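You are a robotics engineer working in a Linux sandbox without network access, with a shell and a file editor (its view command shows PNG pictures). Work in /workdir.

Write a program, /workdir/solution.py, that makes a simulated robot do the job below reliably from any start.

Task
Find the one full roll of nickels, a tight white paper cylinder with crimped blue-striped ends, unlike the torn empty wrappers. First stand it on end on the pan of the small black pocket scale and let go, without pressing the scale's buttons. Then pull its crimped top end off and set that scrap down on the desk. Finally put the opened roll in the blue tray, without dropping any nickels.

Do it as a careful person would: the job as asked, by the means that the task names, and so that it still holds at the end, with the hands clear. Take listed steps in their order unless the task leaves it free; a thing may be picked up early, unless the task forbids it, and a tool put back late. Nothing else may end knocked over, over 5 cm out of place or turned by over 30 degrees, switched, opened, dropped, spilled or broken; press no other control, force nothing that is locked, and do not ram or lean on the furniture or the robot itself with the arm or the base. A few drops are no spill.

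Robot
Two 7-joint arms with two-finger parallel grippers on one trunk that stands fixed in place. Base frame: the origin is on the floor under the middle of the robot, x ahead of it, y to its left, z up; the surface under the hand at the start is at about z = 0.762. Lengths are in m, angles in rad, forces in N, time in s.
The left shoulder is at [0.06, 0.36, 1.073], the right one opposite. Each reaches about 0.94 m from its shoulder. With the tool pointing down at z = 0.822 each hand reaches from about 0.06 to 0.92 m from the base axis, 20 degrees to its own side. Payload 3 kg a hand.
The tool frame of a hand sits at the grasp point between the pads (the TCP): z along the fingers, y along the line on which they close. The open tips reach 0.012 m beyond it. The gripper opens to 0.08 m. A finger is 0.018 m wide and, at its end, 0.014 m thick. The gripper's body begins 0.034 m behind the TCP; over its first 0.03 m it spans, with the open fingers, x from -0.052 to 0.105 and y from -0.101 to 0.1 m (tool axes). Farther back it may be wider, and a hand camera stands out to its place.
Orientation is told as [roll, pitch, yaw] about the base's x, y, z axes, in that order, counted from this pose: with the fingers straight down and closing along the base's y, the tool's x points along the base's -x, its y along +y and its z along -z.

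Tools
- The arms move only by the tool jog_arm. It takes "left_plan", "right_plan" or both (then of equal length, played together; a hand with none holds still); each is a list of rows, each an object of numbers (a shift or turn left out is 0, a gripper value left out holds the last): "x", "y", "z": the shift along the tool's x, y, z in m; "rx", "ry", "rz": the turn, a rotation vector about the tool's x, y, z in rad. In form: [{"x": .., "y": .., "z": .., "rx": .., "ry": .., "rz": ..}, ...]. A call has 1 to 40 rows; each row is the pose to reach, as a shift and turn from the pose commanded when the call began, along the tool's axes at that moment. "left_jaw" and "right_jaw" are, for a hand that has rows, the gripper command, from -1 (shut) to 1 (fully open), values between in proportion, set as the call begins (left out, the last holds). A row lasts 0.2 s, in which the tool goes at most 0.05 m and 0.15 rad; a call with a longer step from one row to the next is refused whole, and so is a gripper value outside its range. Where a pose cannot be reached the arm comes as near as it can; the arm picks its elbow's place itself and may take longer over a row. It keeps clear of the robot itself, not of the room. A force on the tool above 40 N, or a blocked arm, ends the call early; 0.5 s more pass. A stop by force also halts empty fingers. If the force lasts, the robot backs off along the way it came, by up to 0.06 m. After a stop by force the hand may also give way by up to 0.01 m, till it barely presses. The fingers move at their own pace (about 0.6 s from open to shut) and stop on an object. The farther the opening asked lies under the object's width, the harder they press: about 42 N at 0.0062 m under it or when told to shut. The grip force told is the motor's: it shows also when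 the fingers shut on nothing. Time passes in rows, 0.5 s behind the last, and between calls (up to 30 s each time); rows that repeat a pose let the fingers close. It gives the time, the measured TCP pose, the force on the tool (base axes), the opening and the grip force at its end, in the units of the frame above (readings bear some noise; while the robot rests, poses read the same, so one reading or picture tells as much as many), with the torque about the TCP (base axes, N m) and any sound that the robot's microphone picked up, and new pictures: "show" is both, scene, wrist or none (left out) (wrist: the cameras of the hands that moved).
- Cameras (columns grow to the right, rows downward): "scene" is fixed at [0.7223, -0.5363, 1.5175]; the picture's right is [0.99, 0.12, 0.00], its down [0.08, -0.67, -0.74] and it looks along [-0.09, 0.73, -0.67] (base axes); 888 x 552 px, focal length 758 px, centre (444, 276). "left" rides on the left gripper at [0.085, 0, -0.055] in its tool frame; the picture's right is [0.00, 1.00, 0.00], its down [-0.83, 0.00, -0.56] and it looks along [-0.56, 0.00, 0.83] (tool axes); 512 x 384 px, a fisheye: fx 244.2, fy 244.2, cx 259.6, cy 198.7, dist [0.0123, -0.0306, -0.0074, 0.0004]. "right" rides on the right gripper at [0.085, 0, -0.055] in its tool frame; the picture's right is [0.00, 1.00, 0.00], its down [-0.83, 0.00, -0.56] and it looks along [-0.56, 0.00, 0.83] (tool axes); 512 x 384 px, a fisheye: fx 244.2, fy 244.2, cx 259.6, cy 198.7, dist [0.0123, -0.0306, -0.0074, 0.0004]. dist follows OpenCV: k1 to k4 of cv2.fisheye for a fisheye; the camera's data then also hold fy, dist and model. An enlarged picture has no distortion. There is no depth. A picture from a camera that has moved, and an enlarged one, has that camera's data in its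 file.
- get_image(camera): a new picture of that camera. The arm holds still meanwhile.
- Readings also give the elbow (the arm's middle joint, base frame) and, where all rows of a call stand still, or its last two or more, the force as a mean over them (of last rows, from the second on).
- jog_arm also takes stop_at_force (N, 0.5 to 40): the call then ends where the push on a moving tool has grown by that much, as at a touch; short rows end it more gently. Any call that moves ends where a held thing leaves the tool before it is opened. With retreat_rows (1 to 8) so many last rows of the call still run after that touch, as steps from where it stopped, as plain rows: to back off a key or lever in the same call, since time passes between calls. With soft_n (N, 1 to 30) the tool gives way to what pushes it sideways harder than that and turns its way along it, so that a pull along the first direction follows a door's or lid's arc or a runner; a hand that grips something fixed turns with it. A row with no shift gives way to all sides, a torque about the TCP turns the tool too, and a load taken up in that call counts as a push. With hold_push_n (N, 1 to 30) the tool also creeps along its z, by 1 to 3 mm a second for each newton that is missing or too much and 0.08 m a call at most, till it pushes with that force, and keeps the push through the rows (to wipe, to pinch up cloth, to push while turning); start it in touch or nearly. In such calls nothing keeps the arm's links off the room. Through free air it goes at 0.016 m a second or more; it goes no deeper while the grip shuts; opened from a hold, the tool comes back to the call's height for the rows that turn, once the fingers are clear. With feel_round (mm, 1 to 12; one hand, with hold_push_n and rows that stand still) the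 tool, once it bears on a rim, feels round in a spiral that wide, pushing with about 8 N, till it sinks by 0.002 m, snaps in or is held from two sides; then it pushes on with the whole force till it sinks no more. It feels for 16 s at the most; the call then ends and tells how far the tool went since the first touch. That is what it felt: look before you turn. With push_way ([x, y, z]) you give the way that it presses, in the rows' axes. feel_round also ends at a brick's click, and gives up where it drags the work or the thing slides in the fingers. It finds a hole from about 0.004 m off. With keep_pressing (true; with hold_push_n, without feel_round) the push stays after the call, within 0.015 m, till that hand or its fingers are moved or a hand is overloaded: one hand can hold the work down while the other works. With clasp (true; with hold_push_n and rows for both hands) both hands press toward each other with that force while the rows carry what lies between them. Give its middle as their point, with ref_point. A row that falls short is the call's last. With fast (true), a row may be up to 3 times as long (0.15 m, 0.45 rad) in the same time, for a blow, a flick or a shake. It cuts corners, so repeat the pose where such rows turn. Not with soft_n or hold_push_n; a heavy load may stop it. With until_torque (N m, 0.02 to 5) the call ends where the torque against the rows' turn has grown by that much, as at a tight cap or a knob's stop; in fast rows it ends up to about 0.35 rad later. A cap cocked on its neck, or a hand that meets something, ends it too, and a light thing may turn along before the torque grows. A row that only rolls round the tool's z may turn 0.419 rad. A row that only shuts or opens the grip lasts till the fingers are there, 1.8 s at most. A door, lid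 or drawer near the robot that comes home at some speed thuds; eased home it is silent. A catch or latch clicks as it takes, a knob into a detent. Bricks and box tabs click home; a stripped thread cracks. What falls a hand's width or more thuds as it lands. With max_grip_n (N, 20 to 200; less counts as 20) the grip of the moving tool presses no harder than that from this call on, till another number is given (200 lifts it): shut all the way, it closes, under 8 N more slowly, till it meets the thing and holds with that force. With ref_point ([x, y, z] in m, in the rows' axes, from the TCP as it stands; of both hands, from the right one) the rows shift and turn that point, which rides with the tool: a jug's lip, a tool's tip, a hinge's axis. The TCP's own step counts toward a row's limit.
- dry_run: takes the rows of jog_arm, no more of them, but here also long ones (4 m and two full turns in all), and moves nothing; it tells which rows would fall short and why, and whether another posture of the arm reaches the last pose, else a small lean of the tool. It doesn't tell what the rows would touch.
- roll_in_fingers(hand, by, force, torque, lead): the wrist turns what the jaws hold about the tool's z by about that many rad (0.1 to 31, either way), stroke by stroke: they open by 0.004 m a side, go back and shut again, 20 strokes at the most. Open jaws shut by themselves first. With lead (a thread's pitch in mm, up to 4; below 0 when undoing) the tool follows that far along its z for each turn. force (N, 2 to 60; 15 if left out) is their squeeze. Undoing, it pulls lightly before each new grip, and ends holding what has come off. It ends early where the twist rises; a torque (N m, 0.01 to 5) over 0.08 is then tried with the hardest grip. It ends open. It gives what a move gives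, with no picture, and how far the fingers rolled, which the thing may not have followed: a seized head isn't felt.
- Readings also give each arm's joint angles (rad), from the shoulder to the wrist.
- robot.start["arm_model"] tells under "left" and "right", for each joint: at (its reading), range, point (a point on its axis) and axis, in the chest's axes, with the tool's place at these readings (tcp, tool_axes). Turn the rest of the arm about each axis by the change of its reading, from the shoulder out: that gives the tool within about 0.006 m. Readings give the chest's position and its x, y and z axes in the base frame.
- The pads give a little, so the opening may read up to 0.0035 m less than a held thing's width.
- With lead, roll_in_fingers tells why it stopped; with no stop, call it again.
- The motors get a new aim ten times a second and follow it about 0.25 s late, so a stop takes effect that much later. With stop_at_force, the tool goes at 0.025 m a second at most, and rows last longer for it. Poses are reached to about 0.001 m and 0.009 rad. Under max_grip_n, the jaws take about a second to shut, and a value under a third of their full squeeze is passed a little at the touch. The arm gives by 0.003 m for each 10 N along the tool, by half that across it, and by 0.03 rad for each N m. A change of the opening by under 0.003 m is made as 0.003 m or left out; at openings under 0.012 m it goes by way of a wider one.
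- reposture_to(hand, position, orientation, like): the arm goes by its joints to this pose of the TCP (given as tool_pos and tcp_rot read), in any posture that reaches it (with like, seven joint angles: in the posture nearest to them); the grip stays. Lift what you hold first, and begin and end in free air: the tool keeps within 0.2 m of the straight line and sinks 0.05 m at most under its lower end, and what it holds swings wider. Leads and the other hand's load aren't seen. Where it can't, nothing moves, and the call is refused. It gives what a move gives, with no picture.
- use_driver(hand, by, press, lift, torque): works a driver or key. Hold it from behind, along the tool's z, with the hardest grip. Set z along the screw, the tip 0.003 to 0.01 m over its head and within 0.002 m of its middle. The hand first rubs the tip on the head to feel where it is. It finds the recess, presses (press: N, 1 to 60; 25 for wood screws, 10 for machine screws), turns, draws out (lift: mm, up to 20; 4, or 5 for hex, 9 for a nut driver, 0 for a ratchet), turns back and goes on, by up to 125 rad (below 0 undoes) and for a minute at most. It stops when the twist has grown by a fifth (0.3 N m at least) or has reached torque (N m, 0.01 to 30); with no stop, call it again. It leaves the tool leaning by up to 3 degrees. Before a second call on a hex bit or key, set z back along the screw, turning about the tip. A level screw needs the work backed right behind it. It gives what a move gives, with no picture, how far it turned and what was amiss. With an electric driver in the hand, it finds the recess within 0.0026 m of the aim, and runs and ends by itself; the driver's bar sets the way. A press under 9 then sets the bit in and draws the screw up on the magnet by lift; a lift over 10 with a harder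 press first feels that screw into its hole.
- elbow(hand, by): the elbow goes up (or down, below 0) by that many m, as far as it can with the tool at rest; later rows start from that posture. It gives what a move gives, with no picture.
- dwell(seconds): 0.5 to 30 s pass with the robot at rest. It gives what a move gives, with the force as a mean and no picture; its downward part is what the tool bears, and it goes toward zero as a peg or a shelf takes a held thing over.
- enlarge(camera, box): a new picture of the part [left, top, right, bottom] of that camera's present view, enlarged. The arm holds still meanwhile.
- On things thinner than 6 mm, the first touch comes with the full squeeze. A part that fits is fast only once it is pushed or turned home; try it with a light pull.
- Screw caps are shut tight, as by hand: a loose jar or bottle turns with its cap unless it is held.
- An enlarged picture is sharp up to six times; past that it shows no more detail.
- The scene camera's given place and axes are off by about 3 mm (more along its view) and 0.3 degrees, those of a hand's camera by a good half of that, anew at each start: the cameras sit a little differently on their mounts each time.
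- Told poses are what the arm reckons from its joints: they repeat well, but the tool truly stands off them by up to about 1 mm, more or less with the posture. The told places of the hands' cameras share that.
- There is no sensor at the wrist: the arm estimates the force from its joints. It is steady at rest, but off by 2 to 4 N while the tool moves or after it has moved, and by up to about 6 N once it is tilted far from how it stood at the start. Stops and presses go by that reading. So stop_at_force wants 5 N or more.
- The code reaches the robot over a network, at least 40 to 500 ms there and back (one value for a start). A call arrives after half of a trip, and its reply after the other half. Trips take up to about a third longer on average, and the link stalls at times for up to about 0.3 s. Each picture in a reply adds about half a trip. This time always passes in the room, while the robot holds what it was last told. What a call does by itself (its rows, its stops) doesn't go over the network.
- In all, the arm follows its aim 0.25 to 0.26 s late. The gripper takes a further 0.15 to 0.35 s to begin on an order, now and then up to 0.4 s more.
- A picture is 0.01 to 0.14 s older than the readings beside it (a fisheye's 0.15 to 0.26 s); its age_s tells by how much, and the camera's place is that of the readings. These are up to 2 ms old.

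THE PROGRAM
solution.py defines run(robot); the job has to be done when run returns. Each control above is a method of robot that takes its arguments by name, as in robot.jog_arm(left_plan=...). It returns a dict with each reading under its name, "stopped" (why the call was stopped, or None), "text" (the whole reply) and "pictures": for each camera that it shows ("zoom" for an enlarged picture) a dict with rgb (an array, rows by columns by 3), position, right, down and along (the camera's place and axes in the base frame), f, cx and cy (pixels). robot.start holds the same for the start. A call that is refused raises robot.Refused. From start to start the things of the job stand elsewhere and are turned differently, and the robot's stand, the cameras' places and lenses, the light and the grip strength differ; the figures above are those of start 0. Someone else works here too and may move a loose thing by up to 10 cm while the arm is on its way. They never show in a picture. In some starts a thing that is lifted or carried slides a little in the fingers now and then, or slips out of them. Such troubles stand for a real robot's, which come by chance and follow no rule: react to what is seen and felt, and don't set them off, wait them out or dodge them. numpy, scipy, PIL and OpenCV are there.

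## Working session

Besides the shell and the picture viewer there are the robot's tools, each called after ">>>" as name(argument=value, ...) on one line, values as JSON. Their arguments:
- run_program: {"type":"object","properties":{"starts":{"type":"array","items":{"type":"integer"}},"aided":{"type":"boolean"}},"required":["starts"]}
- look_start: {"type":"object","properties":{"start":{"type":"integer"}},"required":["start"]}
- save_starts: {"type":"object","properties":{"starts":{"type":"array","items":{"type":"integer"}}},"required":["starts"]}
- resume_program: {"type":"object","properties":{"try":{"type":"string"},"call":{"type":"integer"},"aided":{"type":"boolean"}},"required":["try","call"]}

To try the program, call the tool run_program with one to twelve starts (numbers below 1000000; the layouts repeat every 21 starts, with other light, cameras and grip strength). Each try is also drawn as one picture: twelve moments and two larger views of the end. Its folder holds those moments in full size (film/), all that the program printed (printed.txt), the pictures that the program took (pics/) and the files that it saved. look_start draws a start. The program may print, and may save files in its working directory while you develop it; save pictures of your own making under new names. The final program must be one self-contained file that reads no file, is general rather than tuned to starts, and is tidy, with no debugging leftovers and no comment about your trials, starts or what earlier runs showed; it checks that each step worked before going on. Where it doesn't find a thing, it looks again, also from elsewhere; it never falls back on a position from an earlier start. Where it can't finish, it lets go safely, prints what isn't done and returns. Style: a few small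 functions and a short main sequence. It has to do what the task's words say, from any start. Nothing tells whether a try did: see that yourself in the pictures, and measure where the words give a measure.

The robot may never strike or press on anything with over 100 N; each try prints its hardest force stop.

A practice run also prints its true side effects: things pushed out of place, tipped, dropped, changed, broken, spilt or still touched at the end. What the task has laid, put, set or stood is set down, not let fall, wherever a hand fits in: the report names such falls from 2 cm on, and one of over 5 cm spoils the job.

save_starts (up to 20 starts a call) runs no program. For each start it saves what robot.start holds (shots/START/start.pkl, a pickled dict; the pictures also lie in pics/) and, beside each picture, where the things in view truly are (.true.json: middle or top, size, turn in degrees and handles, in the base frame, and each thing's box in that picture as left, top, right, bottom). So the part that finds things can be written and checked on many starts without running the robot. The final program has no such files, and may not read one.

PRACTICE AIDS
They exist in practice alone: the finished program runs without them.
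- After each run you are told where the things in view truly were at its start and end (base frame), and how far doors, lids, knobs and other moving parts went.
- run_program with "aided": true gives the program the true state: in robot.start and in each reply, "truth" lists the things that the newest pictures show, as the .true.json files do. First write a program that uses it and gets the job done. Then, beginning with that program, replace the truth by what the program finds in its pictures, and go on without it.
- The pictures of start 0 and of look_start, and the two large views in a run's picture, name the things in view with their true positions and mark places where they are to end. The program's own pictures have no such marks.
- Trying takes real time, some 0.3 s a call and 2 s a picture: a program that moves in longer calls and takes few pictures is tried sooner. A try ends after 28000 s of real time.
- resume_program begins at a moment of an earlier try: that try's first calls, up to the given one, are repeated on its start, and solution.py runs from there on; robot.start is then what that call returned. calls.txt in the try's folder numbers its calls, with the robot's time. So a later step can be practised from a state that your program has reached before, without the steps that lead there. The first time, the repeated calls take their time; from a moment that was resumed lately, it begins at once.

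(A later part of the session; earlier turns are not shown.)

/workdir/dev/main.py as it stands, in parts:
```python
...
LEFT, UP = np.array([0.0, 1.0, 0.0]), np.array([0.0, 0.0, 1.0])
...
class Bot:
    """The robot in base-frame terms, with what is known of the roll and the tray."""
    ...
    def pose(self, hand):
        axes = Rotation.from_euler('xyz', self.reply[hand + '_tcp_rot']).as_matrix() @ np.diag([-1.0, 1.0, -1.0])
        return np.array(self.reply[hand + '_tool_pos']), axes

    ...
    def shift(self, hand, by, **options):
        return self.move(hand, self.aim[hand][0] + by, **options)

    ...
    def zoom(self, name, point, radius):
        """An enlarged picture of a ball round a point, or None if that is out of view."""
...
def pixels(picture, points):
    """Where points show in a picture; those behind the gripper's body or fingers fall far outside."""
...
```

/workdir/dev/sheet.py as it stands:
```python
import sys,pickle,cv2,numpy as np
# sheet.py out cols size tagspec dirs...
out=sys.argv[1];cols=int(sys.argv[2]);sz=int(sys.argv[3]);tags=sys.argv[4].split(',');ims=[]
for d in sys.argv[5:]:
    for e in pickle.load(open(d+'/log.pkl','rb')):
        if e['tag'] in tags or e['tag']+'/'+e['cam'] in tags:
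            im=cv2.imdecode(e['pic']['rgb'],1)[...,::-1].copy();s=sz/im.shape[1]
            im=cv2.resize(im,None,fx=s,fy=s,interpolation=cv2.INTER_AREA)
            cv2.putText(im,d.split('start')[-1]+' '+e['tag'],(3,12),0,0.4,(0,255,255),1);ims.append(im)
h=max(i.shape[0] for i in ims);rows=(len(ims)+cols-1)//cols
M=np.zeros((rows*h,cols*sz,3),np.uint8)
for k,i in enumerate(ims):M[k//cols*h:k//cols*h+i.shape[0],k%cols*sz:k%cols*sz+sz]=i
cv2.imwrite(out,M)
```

```bash
cd /workdir && for r in 16 17; do grep -v 'pic \|->' runs/016_start$r/out.txt | tail -32 | cut -c1-230; echo; done
```

```text
20 21.4 stand_on_scale.stand_down.touch_down right [0.7401, 0.1657, 0.8387] gap 0.0232 42.7 F [-0.6, -0.6, -0.3] [-0.5, 0.5, -0.6]  
21 24.9 stand_on_scale.stand_down.touch_down right [0.7401, 0.1659, 0.8284] gap 0.0232 43.1 F [-0.5, -0.5, -0.3] [-0.5, -0.1, 2.4] stopped in row 15 (right hand): the force on the tool changed by as much as was asked; the commande
22 27.1 stand_on_scale.stand_down.release.jaws right [0.74, 0.1656, 0.8277] gap 0.0563 0.0 F [-0.4, -0.6, -0.2] [-0.6, 0.5, 1.5]  
23 28.9 stand_on_scale.stand_down.release right [0.7073, 0.1403, 0.8718] gap 0.0563 0.0 F [-0.5, -0.3, -0.3] [0.8, 0.3, 0.6]  
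26 30.8 pull_end_off.hold_roll.reach_round right [0.659, 0.1059, 0.9098] gap 0.0603 0.1 F [-1.4, -1.2, -1.3] [-0.1, 0.5, -0.5]  
28 32.4 pull_end_off.hold_roll.reach_round right [0.7022, 0.1383, 0.865] gap 0.0603 0.1 F [-1.5, -0.8, -0.8] [-0.7, -0.2, 0.6]  
30 34.0 pull_end_off.hold_roll.reach_round right [0.7384, 0.1671, 0.8271] gap 0.0603 0.1 F [-1.3, -0.6, -0.7] [0.5, 1.4, 1.1]  
32 37.1 pull_end_off.hold_roll.jaws right [0.7381, 0.1673, 0.8269] gap 0.0232 43.1 F [-1.5, -0.9, -0.4] [0.7, 1.4, 1.5]  
33 38.3 pull_end_off.hold_roll right [0.7378, 0.1669, 0.8619] gap 0.0232 43.0 F [-1.3, -0.8, -0.7] [1.2, 0.8, -1.7]  
35 42.5 pull_end_off.hover_over_tray.hover right [0.5376, -0.0453, 0.8499] gap 0.0232 43.3 F [1.0, 0.8, -0.6] [1.4, 1.1, -0.7]  
37 47.0 pull_end_off.hover_over_tray.hover.tray_again left [0.5379, 0.1007, 0.9699] gap 0.0799 0.1 F [-1.2, -1.4, 0.6] [0.9, 0.5, 0.0]  
39 48.7 pull_end_off.measure_grip left [0.5386, 0.0316, 0.9107] gap 0.048 0.1 F [-2.0, -0.7, 0.2] [0.6, 0.6, 0.1]  
42 50.5 pull_end_off.pinch_and_pull left [0.5376, -0.0057, 0.8858] gap 0.048 0.0 F [-1.3, 1.8, 1.3] [0.4, 0.6, 0.0]  
43 52.3 pull_end_off.pinch_and_pull left [0.5374, -0.036, 0.8861] gap 0.048 0.1 F [-1.8, -1.6, 1.1] [0.5, 0.4, -0.2]  
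44 54.5 pull_end_off.pinch_and_pull.jaws left [0.5378, -0.0361, 0.8863] gap 0.0224 43.1 F [0.7, -1.4, 0.9] [-1.9, 0.5, -0.3]  
45 59.3 pull_end_off.pinch_and_pull left [0.5376, -0.0356, 0.9066] gap 0.0224 43.1 F [-2.5, -0.3, 1.8] [-0.1, 1.6, 0.4]  ['heard: pop']
46 61.2 pull_end_off left [0.5373, 0.0008, 0.9399] gap 0.0224 42.4 F [-1.3, -2.7, 0.7] [0.1, 1.6, 0.2]  
47 65.6 set_scrap_down.find left [0.4995, 0.3008, 1.0394] gap 0.0224 42.5 F [-1.0, -0.3, -0.2] [0.2, 1.3, 0.4]  
49 70.0 set_scrap_down left [0.4996, 0.2, 0.8817] gap 0.0224 43.2 F [-1.1, -0.6, 1.7] [-0.3, 0.5, -0.5]  
50 71.5 set_scrap_down left [0.4996, 0.2005, 0.8012] gap 0.0224 42.7 F [-1.1, -0.5, 0.8] [-0.5, 0.4, -0.6]  
51 72.5 set_scrap_down.touch_down left [0.4997, 0.2008, 0.7866] gap 0.0224 42.5 F [-0.8, -1.2, 0.3] [-0.7, 0.3, -0.4]  
52 74.9 set_scrap_down.touch_down left [0.5002, 0.2003, 0.7815] gap 0.0224 43.0 F [0.1, -0.6, 0.9] [-0.6, 0.4, -0.4] stopped in row 9 (left hand): the force on the tool changed by as much as was asked; the commanded pose now lies 
53 77.2 set_scrap_down.release.jaws left [0.5002, 0.2002, 0.7815] gap 0.0564 0.1 F [0.3, -0.9, 0.0] [-0.6, 0.3, -0.4]  
54 79.0 set_scrap_down.release left [0.4999, 0.2299, 0.833] gap 0.0564 0.0 F [0.4, -0.6, -0.1] [-0.2, 0.5, -0.7]  
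55 79.8 stand_in_tray.hover_over_tray.hover right [0.5443, -0.04, 0.8501] gap 0.023 43.2 F [0.1, -0.5, -0.2] [-0.2, -0.4, -0.3]  
57 81.9 stand_in_tray.hover_over_tray.hover.tray_again left [0.5437, 0.105, 0.9727] gap 0.0564 0.0 F [-1.9, -2.0, 2.0] [0.2, -0.2, -0.4]  
59 83.5 stand_in_tray.stand_down.touch_down right [0.5456, -0.0397, 0.8221] gap 0.023 43.4 F [-1.7, -1.8, 2.0] [-0.4, -0.1, -0.8]  
60 85.9 stand_in_tray.stand_down.touch_down right [0.5459, -0.0398, 0.8165] gap 0.023 43.3 F [-1.7, -1.8, 1.8] [-0.1, -0.5, 1.7] stopped in row 9 (right hand): the force on the tool changed by as much as was asked; the commanded p
61 88.1 stand_in_tray.stand_down.release.jaws right [0.5459, -0.0398, 0.8164] gap 0.056 0.0 F [-1.5, -1.8, 1.8] [-0.5, -1.0, 1.6]  
62 89.7 stand_in_tray.stand_down.release right [0.5453, -0.0861, 0.8544] gap 0.056 0.1 F [-1.7, -2.0, 1.6] [1.0, 0.0, 0.5]  
64 91.5 stand_in_tray right [0.5457, -0.0867, 0.9548] gap 0.056 0.0 F [-1.7, -2.4, 1.1] [-2.7, 0.2, 1.2]  
65 93.0 stand_in_tray.tray_again left [0.5457, 0.0583, 1.077] gap 0.0564 0.1 F [0.0, -1.8, -0.5] [-2.7, 0.4, 1.2]  

20 22.3 stand_on_scale.stand_down.touch_down right [0.7451, 0.1646, 0.8385] gap 0.0232 38.7 F [0.2, -0.8, 0.7] [0.9, 0.0, -3.9]  
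21 25.9 stand_on_scale.stand_down.touch_down right [0.7454, 0.1647, 0.8299] gap 0.0232 38.7 F [0.1, -0.9, 0.8] [0.8, 0.3, -1.4] stopped in row 15 (right hand): the force on the tool changed by as much as was asked; the commanded p
22 28.2 stand_on_scale.stand_down.release.jaws right [0.7453, 0.1645, 0.8298] gap 0.056 0.2 F [0.1, -0.7, 0.7] [0.3, 0.0, -2.5]  
23 30.0 stand_on_scale.stand_down.release right [0.7116, 0.1393, 0.8734] gap 0.056 0.1 F [-0.3, -1.0, 0.4] [0.3, -0.9, -2.7]  
26 31.7 pull_end_off.hold_roll.reach_round right [0.6672, 0.1031, 0.9116] gap 0.06 0.1 F [-0.4, 0.6, 1.0] [1.1, -0.1, -2.7]  
28 33.3 pull_end_off.hold_roll.reach_round right [0.7102, 0.1337, 0.8657] gap 0.06 0.0 F [0.5, -0.2, 0.8] [0.8, -0.6, -3.1]  
30 35.2 pull_end_off.hold_roll.reach_round right [0.7451, 0.1623, 0.828] gap 0.06 0.0 F [0.6, -0.6, 0.4] [0.6, -1.0, -2.1]  
32 38.0 pull_end_off.hold_roll.jaws right [0.7454, 0.162, 0.8285] gap 0.0232 38.9 F [0.5, -0.6, 0.5] [0.9, -0.9, -2.1]  
33 39.2 pull_end_off.hold_roll right [0.7448, 0.1625, 0.8634] gap 0.0232 39.2 F [0.8, -0.6, 0.4] [0.5, -1.3, -5.0]  
35 43.8 pull_end_off.hover_over_tray.hover right [0.5412, -0.0656, 0.851] gap 0.0232 38.9 F [-0.2, -0.3, 0.6] [1.7, -2.1, -4.4]  
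37 48.4 pull_end_off.hover_over_tray.hover.tray_again left [0.5413, 0.0805, 0.9713] gap 0.08 0.1 F [1.1, 0.2, 1.5] [1.9, -2.3, -3.8]  
39 50.2 pull_end_off.measure_grip left [0.5415, 0.0102, 0.9119] gap 0.0481 0.1 F [2.5, 0.6, 2.2] [1.2, -2.0, -4.3]  
42 52.3 pull_end_off.pinch_and_pull left [0.541, -0.0276, 0.8837] gap 0.0481 0.2 F [1.4, 0.9, 2.3] [0.8, -2.8, -4.2]  
43 54.1 pull_end_off.pinch_and_pull left [0.5412, -0.0575, 0.8846] gap 0.0481 0.1 F [2.6, 1.0, 2.8] [0.8, -2.7, -4.2]  
44 56.4 pull_end_off.pinch_and_pull.jaws left [0.5416, -0.0574, 0.8849] gap 0.022 39.3 F [2.7, 0.9, 3.0] [-0.2, -2.3, -4.4]  
45 61.2 pull_end_off.pinch_and_pull left [0.5413, -0.0576, 0.9046] gap 0.022 38.7 F [1.5, 0.8, 2.7] [0.6, -2.6, -5.0]  ['heard: pop, thud']
46 63.3 pull_end_off left [0.5413, -0.0214, 0.9386] gap 0.022 39.3 F [2.1, 0.1, 2.6] [0.7, -2.5, -5.1]  
47 67.7 set_scrap_down.find left [0.4997, 0.2998, 1.0408] gap 0.022 39.2 F [1.5, -0.6, 0.1] [1.5, -2.4, -5.8]  
49 72.1 set_scrap_down left [0.5001, 0.2002, 0.8818] gap 0.022 39.1 F [1.5, 0.7, 1.8] [1.4, -2.6, -5.8]  
50 73.6 set_scrap_down left [0.5003, 0.2005, 0.8022] gap 0.022 39.4 F [2.0, 1.5, 2.4] [2.1, -2.8, -5.9]  
51 74.6 set_scrap_down.touch_down left [0.5006, 0.2, 0.787] gap 0.022 39.3 F [2.5, -0.3, 1.3] [2.2, -3.1, -5.9]  
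52 76.5 set_scrap_down.touch_down left [0.5007, 0.1999, 0.7828] gap 0.022 39.0 F [2.3, -0.2, 2.2] [2.2, -3.0, -6.1] stopped in row 6 (left hand): the force on the tool changed by as much as was asked; the commanded pose now lies o
53 78.7 set_scrap_down.release.jaws left [0.5007, 0.1998, 0.7828] gap 0.056 0.0 F [2.1, -0.3, 1.7] [2.2, -3.0, -6.0]  
54 80.5 set_scrap_down.release left [0.4998, 0.2299, 0.8344] gap 0.056 0.0 F [2.2, -0.6, 2.0] [2.3, -3.1, -6.1]  
55 81.4 stand_in_tray.hover_over_tray.hover right [0.5413, -0.0547, 0.8531] gap 0.023 38.9 F [2.6, -0.7, 1.9] [1.9, -3.1, -5.0]  
57 83.5 stand_in_tray.hover_over_tray.hover.tray_again left [0.5403, 0.0898, 0.9722] gap 0.056 0.0 F [1.2, -0.4, 2.0] [1.7, -2.6, -5.7]  
59 85.4 stand_in_tray.stand_down.touch_down right [0.5417, -0.0544, 0.8253] gap 0.023 39.4 F [1.7, -0.2, 2.2] [1.7, -2.2, -3.9]  
60 88.2 stand_in_tray.stand_down.touch_down right [0.5413, -0.0551, 0.8189] gap 0.023 39.0 F [1.9, -0.2, 2.1] [1.1, -2.0, -2.8] stopped in row 11 (right hand): the force on the tool changed by as much as was asked; the commanded p
61 90.8 stand_in_tray.stand_down.release.jaws right [0.5413, -0.055, 0.8189] gap 0.0559 0.1 F [1.8, -0.2, 2.1] [1.0, -2.0, -3.1]  
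62 92.4 stand_in_tray.stand_down.release right [0.5419, -0.101, 0.8573] gap 0.0559 0.1 F [1.9, -0.2, 2.1] [0.8, -2.5, -3.5]  
64 94.4 stand_in_tray right [0.5417, -0.1007, 0.9572] gap 0.0559 0.1 F [1.4, -0.6, 2.0] [-0.3, -1.0, -3.5]  
65 95.8 stand_in_tray.tray_again left [0.5417, 0.0436, 1.0756] gap 0.056 0.0 F [1.6, 0.8, 1.8] [-0.3, -1.3, -3.8]  
```

View /workdir/runs/016_start17/film.png

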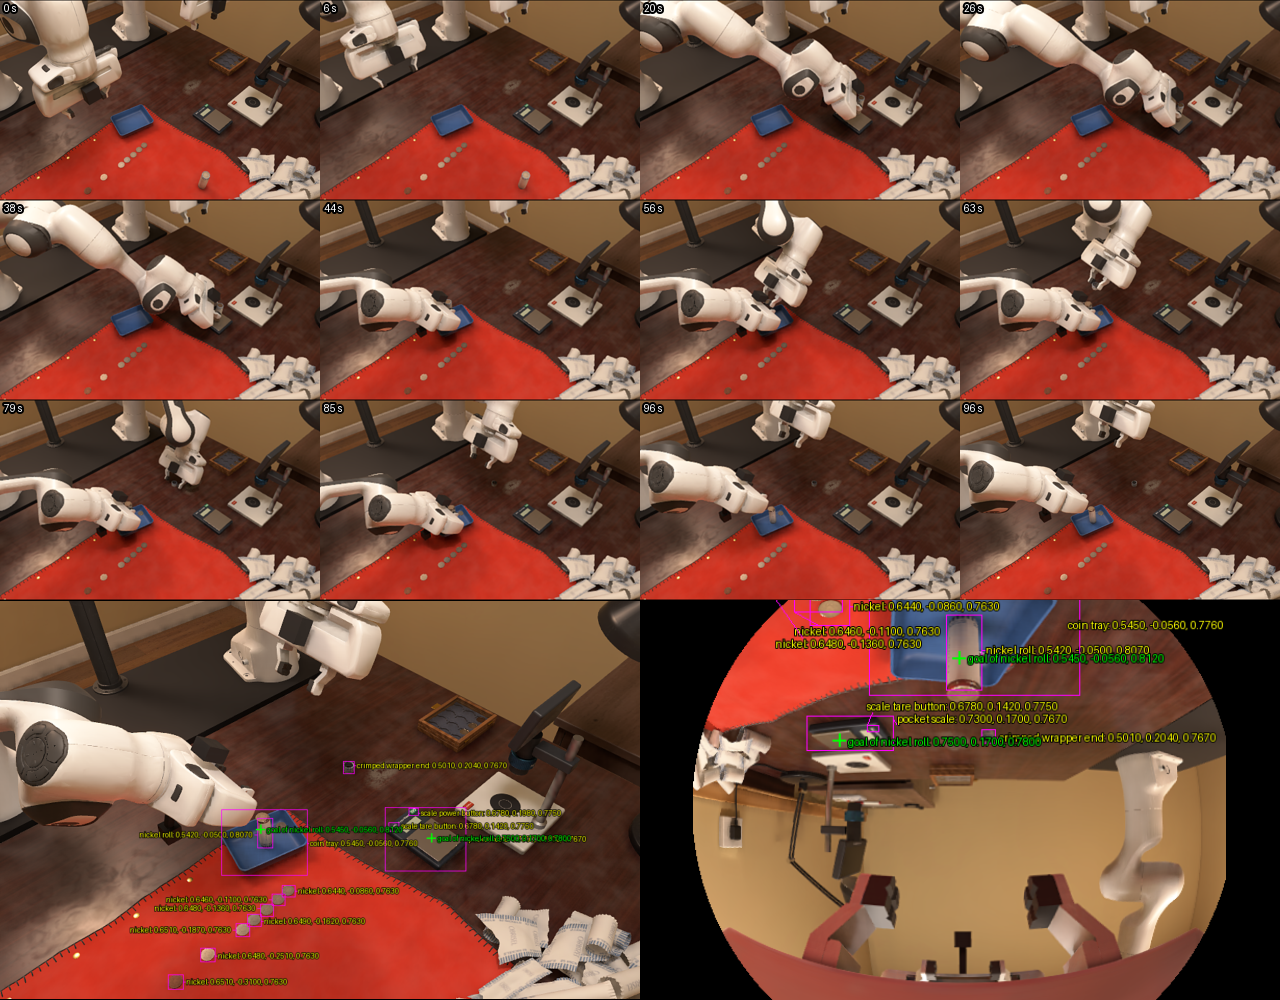

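```bash
cd /workdir && python3 dev/sheet.py /tmp/s.png 4 400 pull_end_off.measure_grip:left,stand_in_tray.hover_over_tray.hover.check_grip:right,stand_in_tray.hover_over_tray.hover.tray_again.spot_tray:left,stand_in_tray.stand_down:right,stand_in_tray.tray_again.spot_tray:left,set_scrap_down.find.spot_bare_desk:left runs/016_start16 runs/016_start17
```

```text
(no output)
```

View /tmp/s.png

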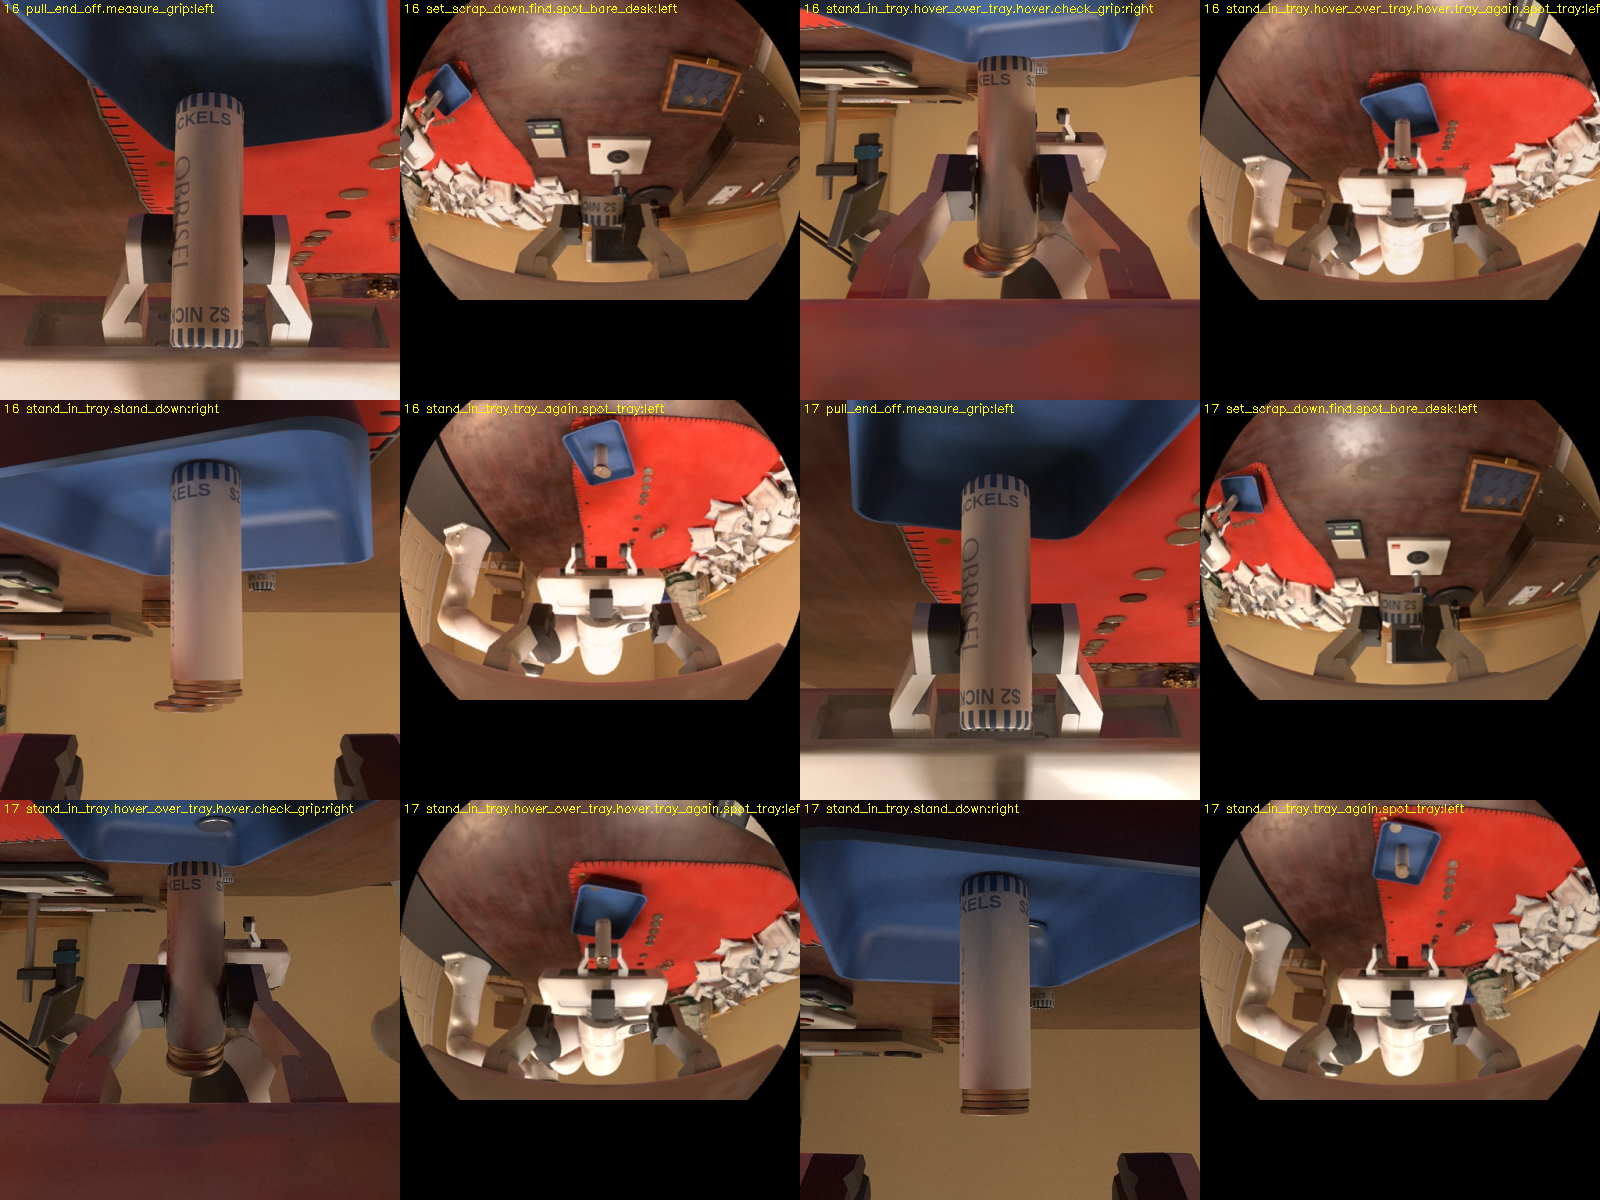

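```bash
cd /workdir && sed -n 40,50p runs/016_start17/calls.txt | cut -c1-150; cat > dev/exp_head.py <<'E'

def setup(robot):
    st = dict(robot.start); pics = {}
    for c in ('left', 'right', 'scene'):
        r = robot.get_image(camera=c); pics.update(r['pictures'])
    st['pictures'] = pics
    class R:
        def __getattr__(s, n): return st if n == 'start' else getattr(robot, n)
    return Bot(R()), {t['name']: t for t in r.get('truth') or []}
IM = []
def shot(bot, top, label, cams=('right', 'left'), rad=0.025):
    for c in cams:
        p = bot.zoom(c, top, rad)
        im = cv2.resize(p['rgb'], (320, 320))[::-1, ::-1, ::-1].copy()
        cv2.putText(im, f'{label} {c[0]}', (3, 14), 0, 0.5, (0, 255, 255), 1); IM.append(im)
def sheet(name, cols):
    ims = IM + [np.zeros_like(IM[0])] * (-len(IM) % cols)
    cv2.imwrite(name, np.vstack([np.hstack(ims[i:i + cols]) for i in range(0, len(ims), cols)]))
def say(bot, label):
    r = bot.reply
    print(label, r['time'], r['left_tool_pos'], r['right_tool_pos'], 'F', r['left_wrist_force'], r['right_wrist_force'], r['stopped'] or '', [l for l in r['text'].split('\n') if l.startswith('heard')] or '')
E
cat > /tmp/e.py <<'E'
def run(robot):
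    bot, T = setup(robot)
    top = bot.pose('left')[0] - 0.005 * UP - 0.0035 * LEFT
    at = 0
    for to in (0.008, 0.012, 0.014, 0.015, 0.016, 0.017, 0.018, 0.0205):
        bot.shift('left', (to - at) * UP, step=0.001); at = to
        say(bot, to); shot(bot, top, to)
    sheet('steps.png', 4)
E
cat dev/main.py dev/exp_head.py /tmp/e.py > solution.py
```

```text
40 50.3 s enlarge
41 50.7 s enlarge
42 52.3 s jog_arm
43 54.1 s jog_arm
44 56.4 s jog_arm
45 61.2 s jog_arm
46 63.3 s jog_arm
47 67.7 s jog_arm
48 67.8 s get_image
49 72.1 s jog_arm
50 73.6 s jog_arm
```

>>> resume_program(try="016_start17", call=44, aided=true)

```text
start 17: the program ran to its end; ended at 71 s after 27 calls; force stops 0; side effects: roll is still touched; roll/cap is still touched; picture: runs/017_start17/film.png
truly, at the start (base frame, m): nickel roll middle [0.873, -0.056, 0.803], turned -90.0 degrees; scale pan top [0.75, 0.17, 0.78], turned -90.0 degrees; coin tray middle [0.545, -0.056, 0.776], turned -104.0 degrees; nickel middle [0.648, -0.251, 0.763], turned -90.0 degrees; nickel middle [0.651, -0.187, 0.763], turned -10.0 degrees; nickel middle [0.649, -0.162, 0.763], turned -5.0 degrees; nickel middle [0.648, -0.136, 0.763], turned -12.0 degrees; nickel middle [0.651, -0.31, 0.763], turned -80.0 degrees; focus ring middle [0.788, 0.34, 0.896], turned to 0.0 degrees (shut 0.0, open 180.0); nickel middle [0.646, -0.11, 0.763], turned -20.0 degrees; large loupe lens middle [0.734, -0.287, 0.771], turned to -145.0 degrees (shut 0.0, open -170.0); nickel middle [0.644, -0.086, 0.763], turned -15.0 degrees; folding loupe middle [0.72, -0.319, 0.771], turned -90.0 degrees; small loupe lens middle [0.713, -0.328, 0.771], turned to -0.0 degrees (shut 0.0, open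 -170.0); nickel middle [0.65, -0.377, 0.763], turned -100.0 degrees; scale power button middle [0.678, 0.198, 0.775], slid to -0.0 (shut 0.0, open 0.002)
truly, at the end (base frame, m): nickel roll middle [0.542, -0.06, 0.839], turned -25.0 degrees; scale pan top [0.75, 0.17, 0.78], turned -90.0 degrees; coin tray middle [0.545, -0.056, 0.776], turned -104.0 degrees; crimped wrapper end middle [0.542, -0.06, 0.892], turned -25.0 degrees; nickel middle [0.644, -0.086, 0.763], turned -15.0 degrees; nickel middle [0.646, -0.11, 0.763], turned -20.0 degrees; nickel middle [0.648, -0.136, 0.763], turned -12.0 degrees; nickel middle [0.649, -0.162, 0.763], turned -5.0 degrees; nickel middle [0.651, -0.187, 0.763], turned -10.0 degrees; nickel middle [0.648, -0.251, 0.763], turned -90.0 degrees; scale tare button middle [0.678, 0.142, 0.775], slid to -0.0 (shut 0.0, open 0.002); nickel middle [0.651, -0.31, 0.763], turned -80.0 degrees; large loupe lens middle [0.734, -0.287, 0.771], turned to -145.0 degrees (shut 0.0, open -170.0); scale power button middle [0.678, 0.198, 0.775], slid to -0.0 (shut 0.0, open 0.002); pocket scale middle [0.73, 0.17, 0.767], turned -90.0 degrees; folding loupe middle [0.72, -0.319, 0.771], turned -90.0 degrees
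truly, parts that move: focus ring turns from 0 (shut) to 180 (open) degrees: 0 at the start, 0 to 0 on the way, 0 at the end; large loupe lens turns from 0 (shut) to -170 (open) degrees: -145 at the start, -145 to -145 on the way, -145 at the end; small loupe lens turns from 0 (shut) to -170 (open) degrees: -0 at the start, -0 to -0 on the way, -0 at the end; scale power button slides from 0 (shut) to 2 (open) mm: -0 at the start, -0 to -0 on the way, -0 at the end; coin case lid turns from 0 (shut) to 105 (open) degrees: -0 at the start, -0 to -0 on the way, -0 at the end; scale pan slides from 0 (shut) to 3 (open) mm: 0 at the start, 0 to 3 on the way, 0 at the end; scale tare button slides from 0 (shut) to 2 (open) mm: -0 at the start, -0 to -0 on the way, -0 at the end; microscope power button slides from 0 (shut) to 2 (open) mm: -0 at the start, -0 to -0 on the way, -0 at the end
0.008 59.4 [0.5416, -0.0577, 0.8903] [0.5411, -0.0658, 0.854] F [4.8, 0.5, -7.4] [-2.1, -2.0, 4.2]  
0.012 61.5 [0.5415, -0.0575, 0.8968] [0.5412, -0.0653, 0.8509] F [1.9, 0.1, 2.7] [0.5, -1.9, -4.9]  ['heard: pop']
0.014 63.1 [0.5417, -0.0574, 0.8987] [0.5412, -0.0653, 0.851] F [1.6, 0.9, 2.6] [0.6, -2.0, -4.8]  
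0.015 64.5 [0.5417, -0.0576, 0.8998] [0.5412, -0.0653, 0.8509] F [1.8, -0.1, 2.9] [0.6, -2.0, -4.9]  
0.016 65.9 [0.5418, -0.0577, 0.9007] [0.5413, -0.0654, 0.8509] F [1.8, 0.3, 2.7] [0.6, -1.9, -5.3]  
0.017 67.4 [0.5419, -0.0574, 0.9018] [0.5413, -0.0653, 0.8509] F [2.2, 0.5, 2.7] [0.6, -1.9, -5.3]  
0.018 68.8 [0.5418, -0.0574, 0.9028] [0.5412, -0.0653, 0.8509] F [2.0, 0.6, 2.4] [0.6, -1.9, -5.2]  
0.0205 70.4 [0.5417, -0.0576, 0.9046] [0.5412, -0.0653, 0.851] F [2.2, 0.6, 1.6] [0.5, -2.0, -5.2]
```

View /workdir/runs/017_start17/steps.png

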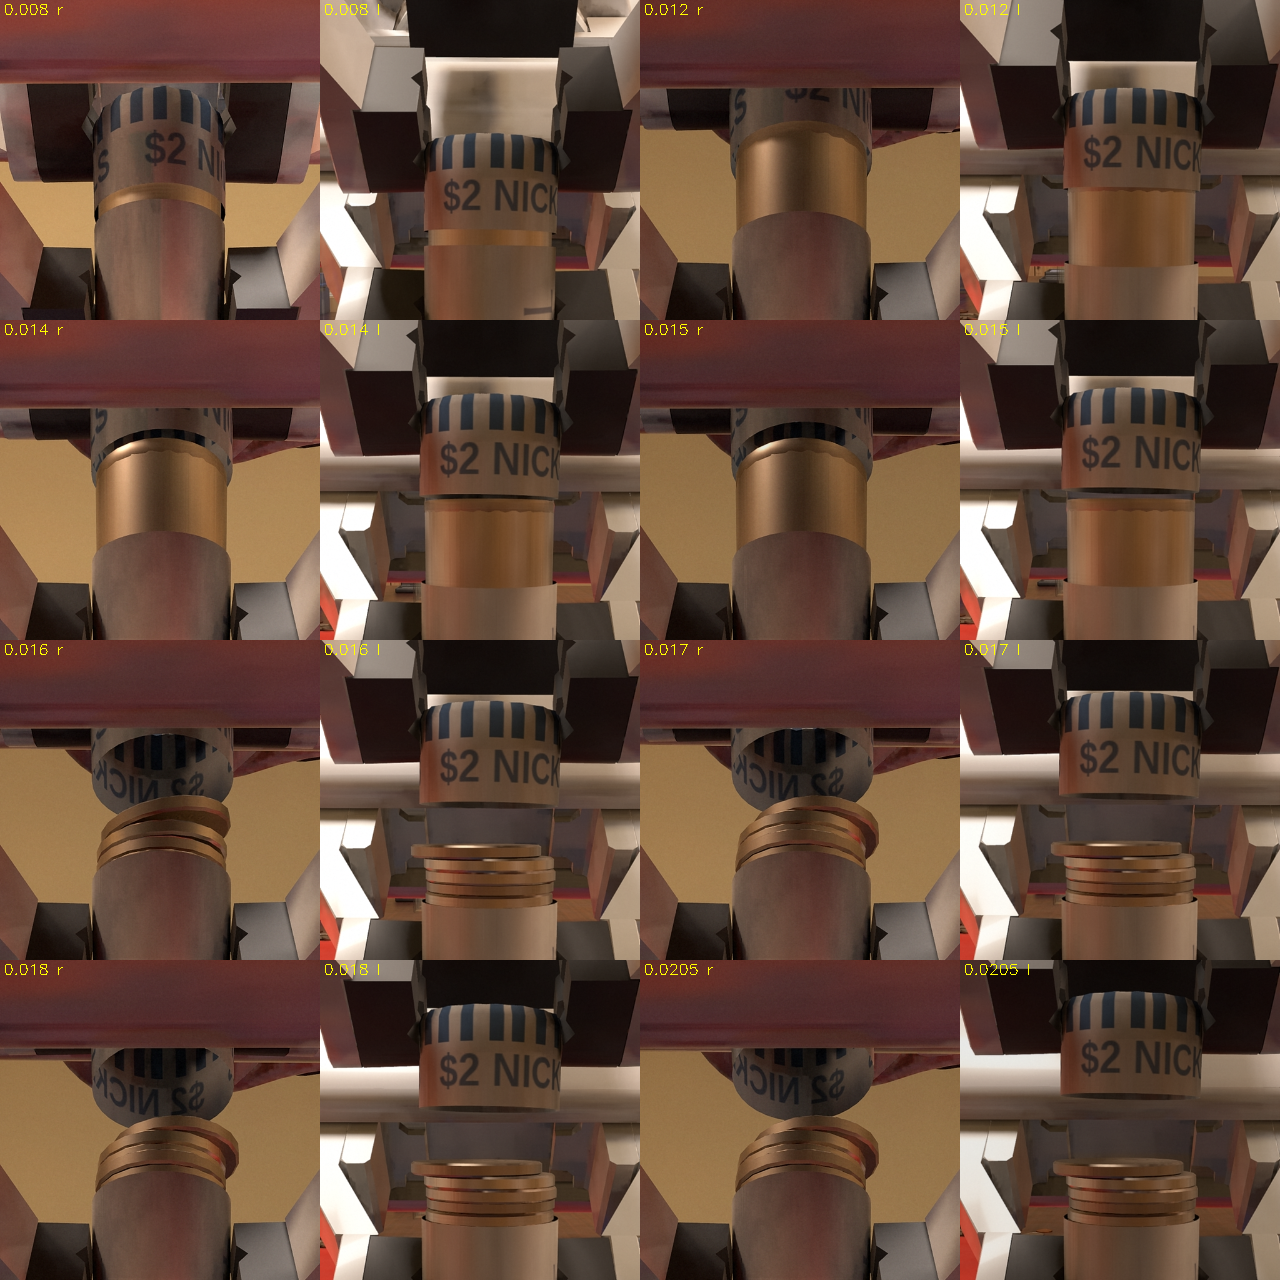

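```bash
cd /workdir && sed -n 38,46p runs/016_start16/calls.txt | cut -c1-150; cat > /tmp/e.py <<'E'
def run(robot):
    bot, T = setup(robot)
    top = bot.pose('left')[0] - 0.005 * UP - 0.0035 * LEFT
    bot.shift('left', 0.013 * UP, step=0.001); say(bot, 13)
    shot(bot, top, 13)
    o, F = bot.aim['left']; d = F.T @ (0.0037 * UP)
    r = robot.jog_arm(left_plan=[dict(x=d[0], y=d[1], z=d[2])], right_plan=[dict(x=0.0)], show='wrist'); bot.reply = r; say(bot, 'x')
    for c in ('right', 'left'):
        p = r['pictures'][c]; u, v = np.ravel(pixels(p, top[None])).astype(int); h = int(p['f'] * 0.025 / np.linalg.norm(top - p['position']))
        im = cv2.resize(np.ascontiguousarray(p['rgb'][v - h:v + h, u - h:u + h]), (320, 320), interpolation=cv2.INTER_CUBIC)[::-1, ::-1, ::-1].copy()
        print(c, p.get('age_s')); IM.append(im)
    for k in range(8): shot(bot, top, k, ('left',))
    sheet('steps.png', 4)
E
cat dev/main.py dev/exp_head.py /tmp/e.py > solution.py
```

```text
38 47.1 s get_image
39 48.7 s jog_arm
40 48.8 s enlarge
41 49.1 s enlarge
42 50.5 s jog_arm
43 52.3 s jog_arm
44 54.5 s jog_arm
45 59.3 s jog_arm
46 61.2 s jog_arm
```

>>> resume_program(try="016_start17", call=44, aided=true)

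```text
start 17: the program ran to its end; ended at 63 s after 15 calls; force stops 0; side effects: roll is still touched; roll/cap is still touched; picture: runs/018_start17/film.png
truly, at the start (base frame, m): nickel roll middle [0.873, -0.056, 0.803], turned -90.0 degrees; scale pan top [0.75, 0.17, 0.78], turned -90.0 degrees; coin tray middle [0.545, -0.056, 0.776], turned -104.0 degrees; nickel middle [0.648, -0.251, 0.763], turned -90.0 degrees; nickel middle [0.651, -0.187, 0.763], turned -10.0 degrees; nickel middle [0.649, -0.162, 0.763], turned -5.0 degrees; nickel middle [0.648, -0.136, 0.763], turned -12.0 degrees; nickel middle [0.651, -0.31, 0.763], turned -80.0 degrees; focus ring middle [0.788, 0.34, 0.896], turned to 0.0 degrees (shut 0.0, open 180.0); nickel middle [0.646, -0.11, 0.763], turned -20.0 degrees; large loupe lens middle [0.734, -0.287, 0.771], turned to -145.0 degrees (shut 0.0, open -170.0); nickel middle [0.644, -0.086, 0.763], turned -15.0 degrees; folding loupe middle [0.72, -0.319, 0.771], turned -90.0 degrees; small loupe lens middle [0.713, -0.328, 0.771], turned to -0.0 degrees (shut 0.0, open -170.0); nickel middle [0.65, -0.377, 0.763], turned -100.0 degrees; scale power button middle [0.678, 0.198, 0.775], slid to -0.0 (shut 0.0, open 0.002)
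truly, at the end (base frame, m): nickel roll middle [0.542, -0.06, 0.839], turned -25.0 degrees; scale pan top [0.75, 0.17, 0.78], turned -90.0 degrees; coin tray middle [0.545, -0.056, 0.776], turned -104.0 degrees; crimped wrapper end middle [0.541, -0.061, 0.889], turned -25.0 degrees; nickel middle [0.644, -0.086, 0.763], turned -15.0 degrees; nickel middle [0.646, -0.11, 0.763], turned -20.0 degrees; nickel middle [0.648, -0.136, 0.763], turned -12.0 degrees; nickel middle [0.649, -0.162, 0.763], turned -5.0 degrees; nickel middle [0.651, -0.187, 0.763], turned -10.0 degrees; nickel middle [0.648, -0.251, 0.763], turned -90.0 degrees; scale tare button middle [0.678, 0.142, 0.775], slid to -0.0 (shut 0.0, open 0.002); nickel middle [0.651, -0.31, 0.763], turned -80.0 degrees; large loupe lens middle [0.734, -0.287, 0.771], turned to -145.0 degrees (shut 0.0, open -170.0); scale power button middle [0.678, 0.198, 0.775], slid to -0.0 (shut 0.0, open 0.002); pocket scale middle [0.73, 0.17, 0.767], turned -90.0 degrees; folding loupe middle [0.72, -0.319, 0.771], turned -90.0 degrees
truly, parts that move: focus ring turns from 0 (shut) to 180 (open) degrees: 0 at the start, 0 to 0 on the way, 0 at the end; large loupe lens turns from 0 (shut) to -170 (open) degrees: -145 at the start, -145 to -145 on the way, -145 at the end; small loupe lens turns from 0 (shut) to -170 (open) degrees: -0 at the start, -0 to -0 on the way, -0 at the end; scale power button slides from 0 (shut) to 2 (open) mm: -0 at the start, -0 to -0 on the way, -0 at the end; scale tare button slides from 0 (shut) to 2 (open) mm: -0 at the start, -0 to -0 on the way, -0 at the end
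13 60.4 [0.5411, -0.0579, 0.8978] [0.5411, -0.0655, 0.8506] F [1.8, 0.1, 2.7] [1.4, -2.6, -5.3]  ['heard: pop']
x 61.7 [0.5413, -0.0578, 0.9012] [0.5411, -0.0654, 0.8506] F [1.6, 0.1, 3.1] [1.4, -2.4, -5.5]  
right 0.209
left 0.177
```

View /workdir/runs/018_start17/steps.png

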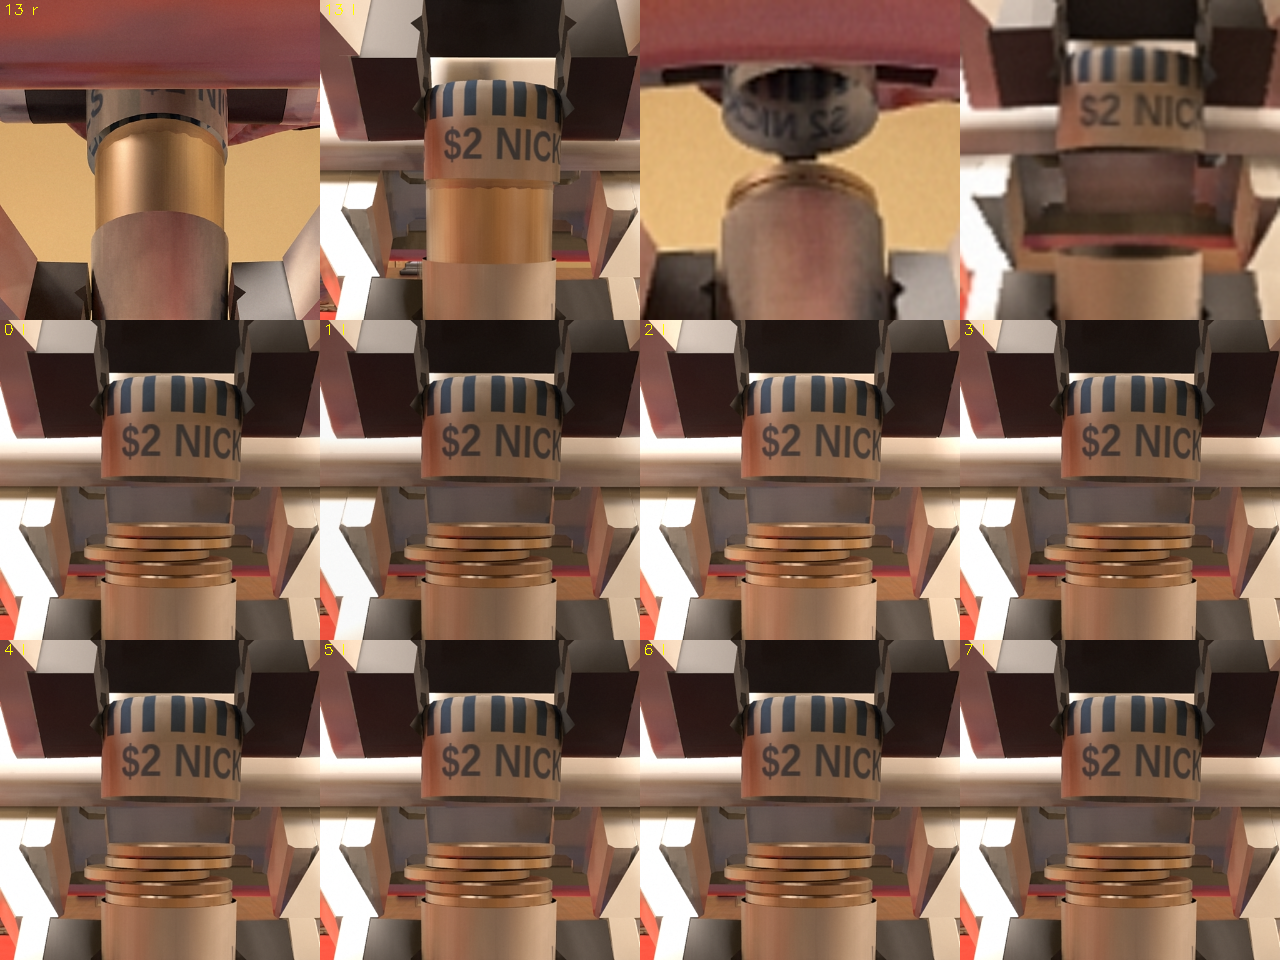

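```bash
cd /workdir && cat >> dev/exp_head.py <<'E'
def quick(r, top):
    for c in ('right', 'left'):
        p = r['pictures'][c]; u, v = np.ravel(pixels(p, top[None])).astype(int); h = int(p['f'] * 0.025 / np.linalg.norm(top - p['position']))
        im = cv2.resize(np.ascontiguousarray(p['rgb'][max(v - h, 0):v + h, u - h:u + h]), (320, 320), interpolation=cv2.INTER_CUBIC)[::-1, ::-1, ::-1].copy()
        cv2.putText(im, f"{c} {p.get('age_s')}", (3, 14), 0, 0.5, (0, 255, 255), 1); IM.append(im)
def rows(bot, hand, shifts):
    F = bot.aim[hand][1]
    return [dict(zip('xyz', (F.T @ np.asarray(s, float)).tolist())) for s in shifts]
E
cat > /tmp/e.py <<'E'
def run(robot):
    bot, T = setup(robot)
    top = bot.pose('left')[0] - 0.005 * UP - 0.0035 * LEFT
    bot.shift('left', 0.012 * UP, step=0.001); say(bot, 12)
    r = robot.jog_arm(left_plan=rows(bot, 'left', [0.014 * UP]), right_plan=[dict(x=0.0)], show='wrist'); bot.reply = r; say(bot, 'x')
    quick(r, top)
    robot.dwell(seconds=1)
    shot(bot, top - 0.005 * UP, 'end')
    sheet('steps.png', 4)
E
cat dev/main.py dev/exp_head.py /tmp/e.py > solution.py
```

```text
(no output)
```

>>> resume_program(try="016_start17", call=44, aided=true)

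```text
start 17: the program ran to its end; ended at 63 s after 8 calls; force stops 0; side effects: roll is still touched; roll/cap is still touched; picture: runs/019_start17/film.png
truly, at the start (base frame, m): nickel roll middle [0.873, -0.056, 0.803], turned -90.0 degrees; scale pan top [0.75, 0.17, 0.78], turned -90.0 degrees; coin tray middle [0.545, -0.056, 0.776], turned -104.0 degrees; nickel middle [0.648, -0.251, 0.763], turned -90.0 degrees; nickel middle [0.651, -0.187, 0.763], turned -10.0 degrees; nickel middle [0.649, -0.162, 0.763], turned -5.0 degrees; nickel middle [0.648, -0.136, 0.763], turned -12.0 degrees; nickel middle [0.651, -0.31, 0.763], turned -80.0 degrees; focus ring middle [0.788, 0.34, 0.896], turned to 0.0 degrees (shut 0.0, open 180.0); nickel middle [0.646, -0.11, 0.763], turned -20.0 degrees; large loupe lens middle [0.734, -0.287, 0.771], turned to -145.0 degrees (shut 0.0, open -170.0); nickel middle [0.644, -0.086, 0.763], turned -15.0 degrees; folding loupe middle [0.72, -0.319, 0.771], turned -90.0 degrees; small loupe lens middle [0.713, -0.328, 0.771], turned to -0.0 degrees (shut 0.0, open -170.0); nickel middle [0.65, -0.377, 0.763], turned -100.0 degrees; scale power button middle [0.678, 0.198, 0.775], slid to -0.0 (shut 0.0, open 0.002)
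truly, at the end (base frame, m): nickel roll middle [0.542, -0.06, 0.839], turned -25.0 degrees; scale pan top [0.75, 0.17, 0.78], turned -90.0 degrees; coin tray middle [0.545, -0.056, 0.776], turned -104.0 degrees; crimped wrapper end middle [0.541, -0.061, 0.898], turned -25.0 degrees; nickel middle [0.644, -0.086, 0.763], turned -15.0 degrees; nickel middle [0.646, -0.11, 0.763], turned -20.0 degrees; nickel middle [0.648, -0.136, 0.763], turned -12.0 degrees; nickel middle [0.649, -0.162, 0.763], turned -5.0 degrees; nickel middle [0.651, -0.187, 0.763], turned -10.0 degrees; nickel middle [0.648, -0.251, 0.763], turned -90.0 degrees; scale tare button middle [0.678, 0.142, 0.775], slid to -0.0 (shut 0.0, open 0.002); nickel middle [0.651, -0.31, 0.763], turned -80.0 degrees; large loupe lens middle [0.734, -0.287, 0.771], turned to -145.0 degrees (shut 0.0, open -170.0); scale power button middle [0.678, 0.198, 0.775], slid to -0.0 (shut 0.0, open 0.002); pocket scale middle [0.73, 0.17, 0.767], turned -90.0 degrees; folding loupe middle [0.72, -0.319, 0.771], turned -90.0 degrees
truly, parts that move: focus ring turns from 0 (shut) to 180 (open) degrees: 0 at the start, 0 to 0 on the way, 0 at the end; large loupe lens turns from 0 (shut) to -170 (open) degrees: -145 at the start, -145 to -145 on the way, -145 at the end; small loupe lens turns from 0 (shut) to -170 (open) degrees: -0 at the start, -0 to -0 on the way, -0 at the end; scale power button slides from 0 (shut) to 2 (open) mm: -0 at the start, -0 to -0 on the way, -0 at the end; scale tare button slides from 0 (shut) to 2 (open) mm: -0 at the start, -0 to -0 on the way, -0 at the end
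12 60.2 [0.5409, -0.0577, 0.8966] [0.5411, -0.0655, 0.8505] F [2.0, 0.7, 2.8] [0.9, -2.7, -5.2]  ['heard: pop']
x 61.0 [0.5411, -0.0577, 0.9107] [0.5412, -0.0655, 0.8507] F [1.7, 0.7, 2.5] [1.3, -2.2, -5.5]
```

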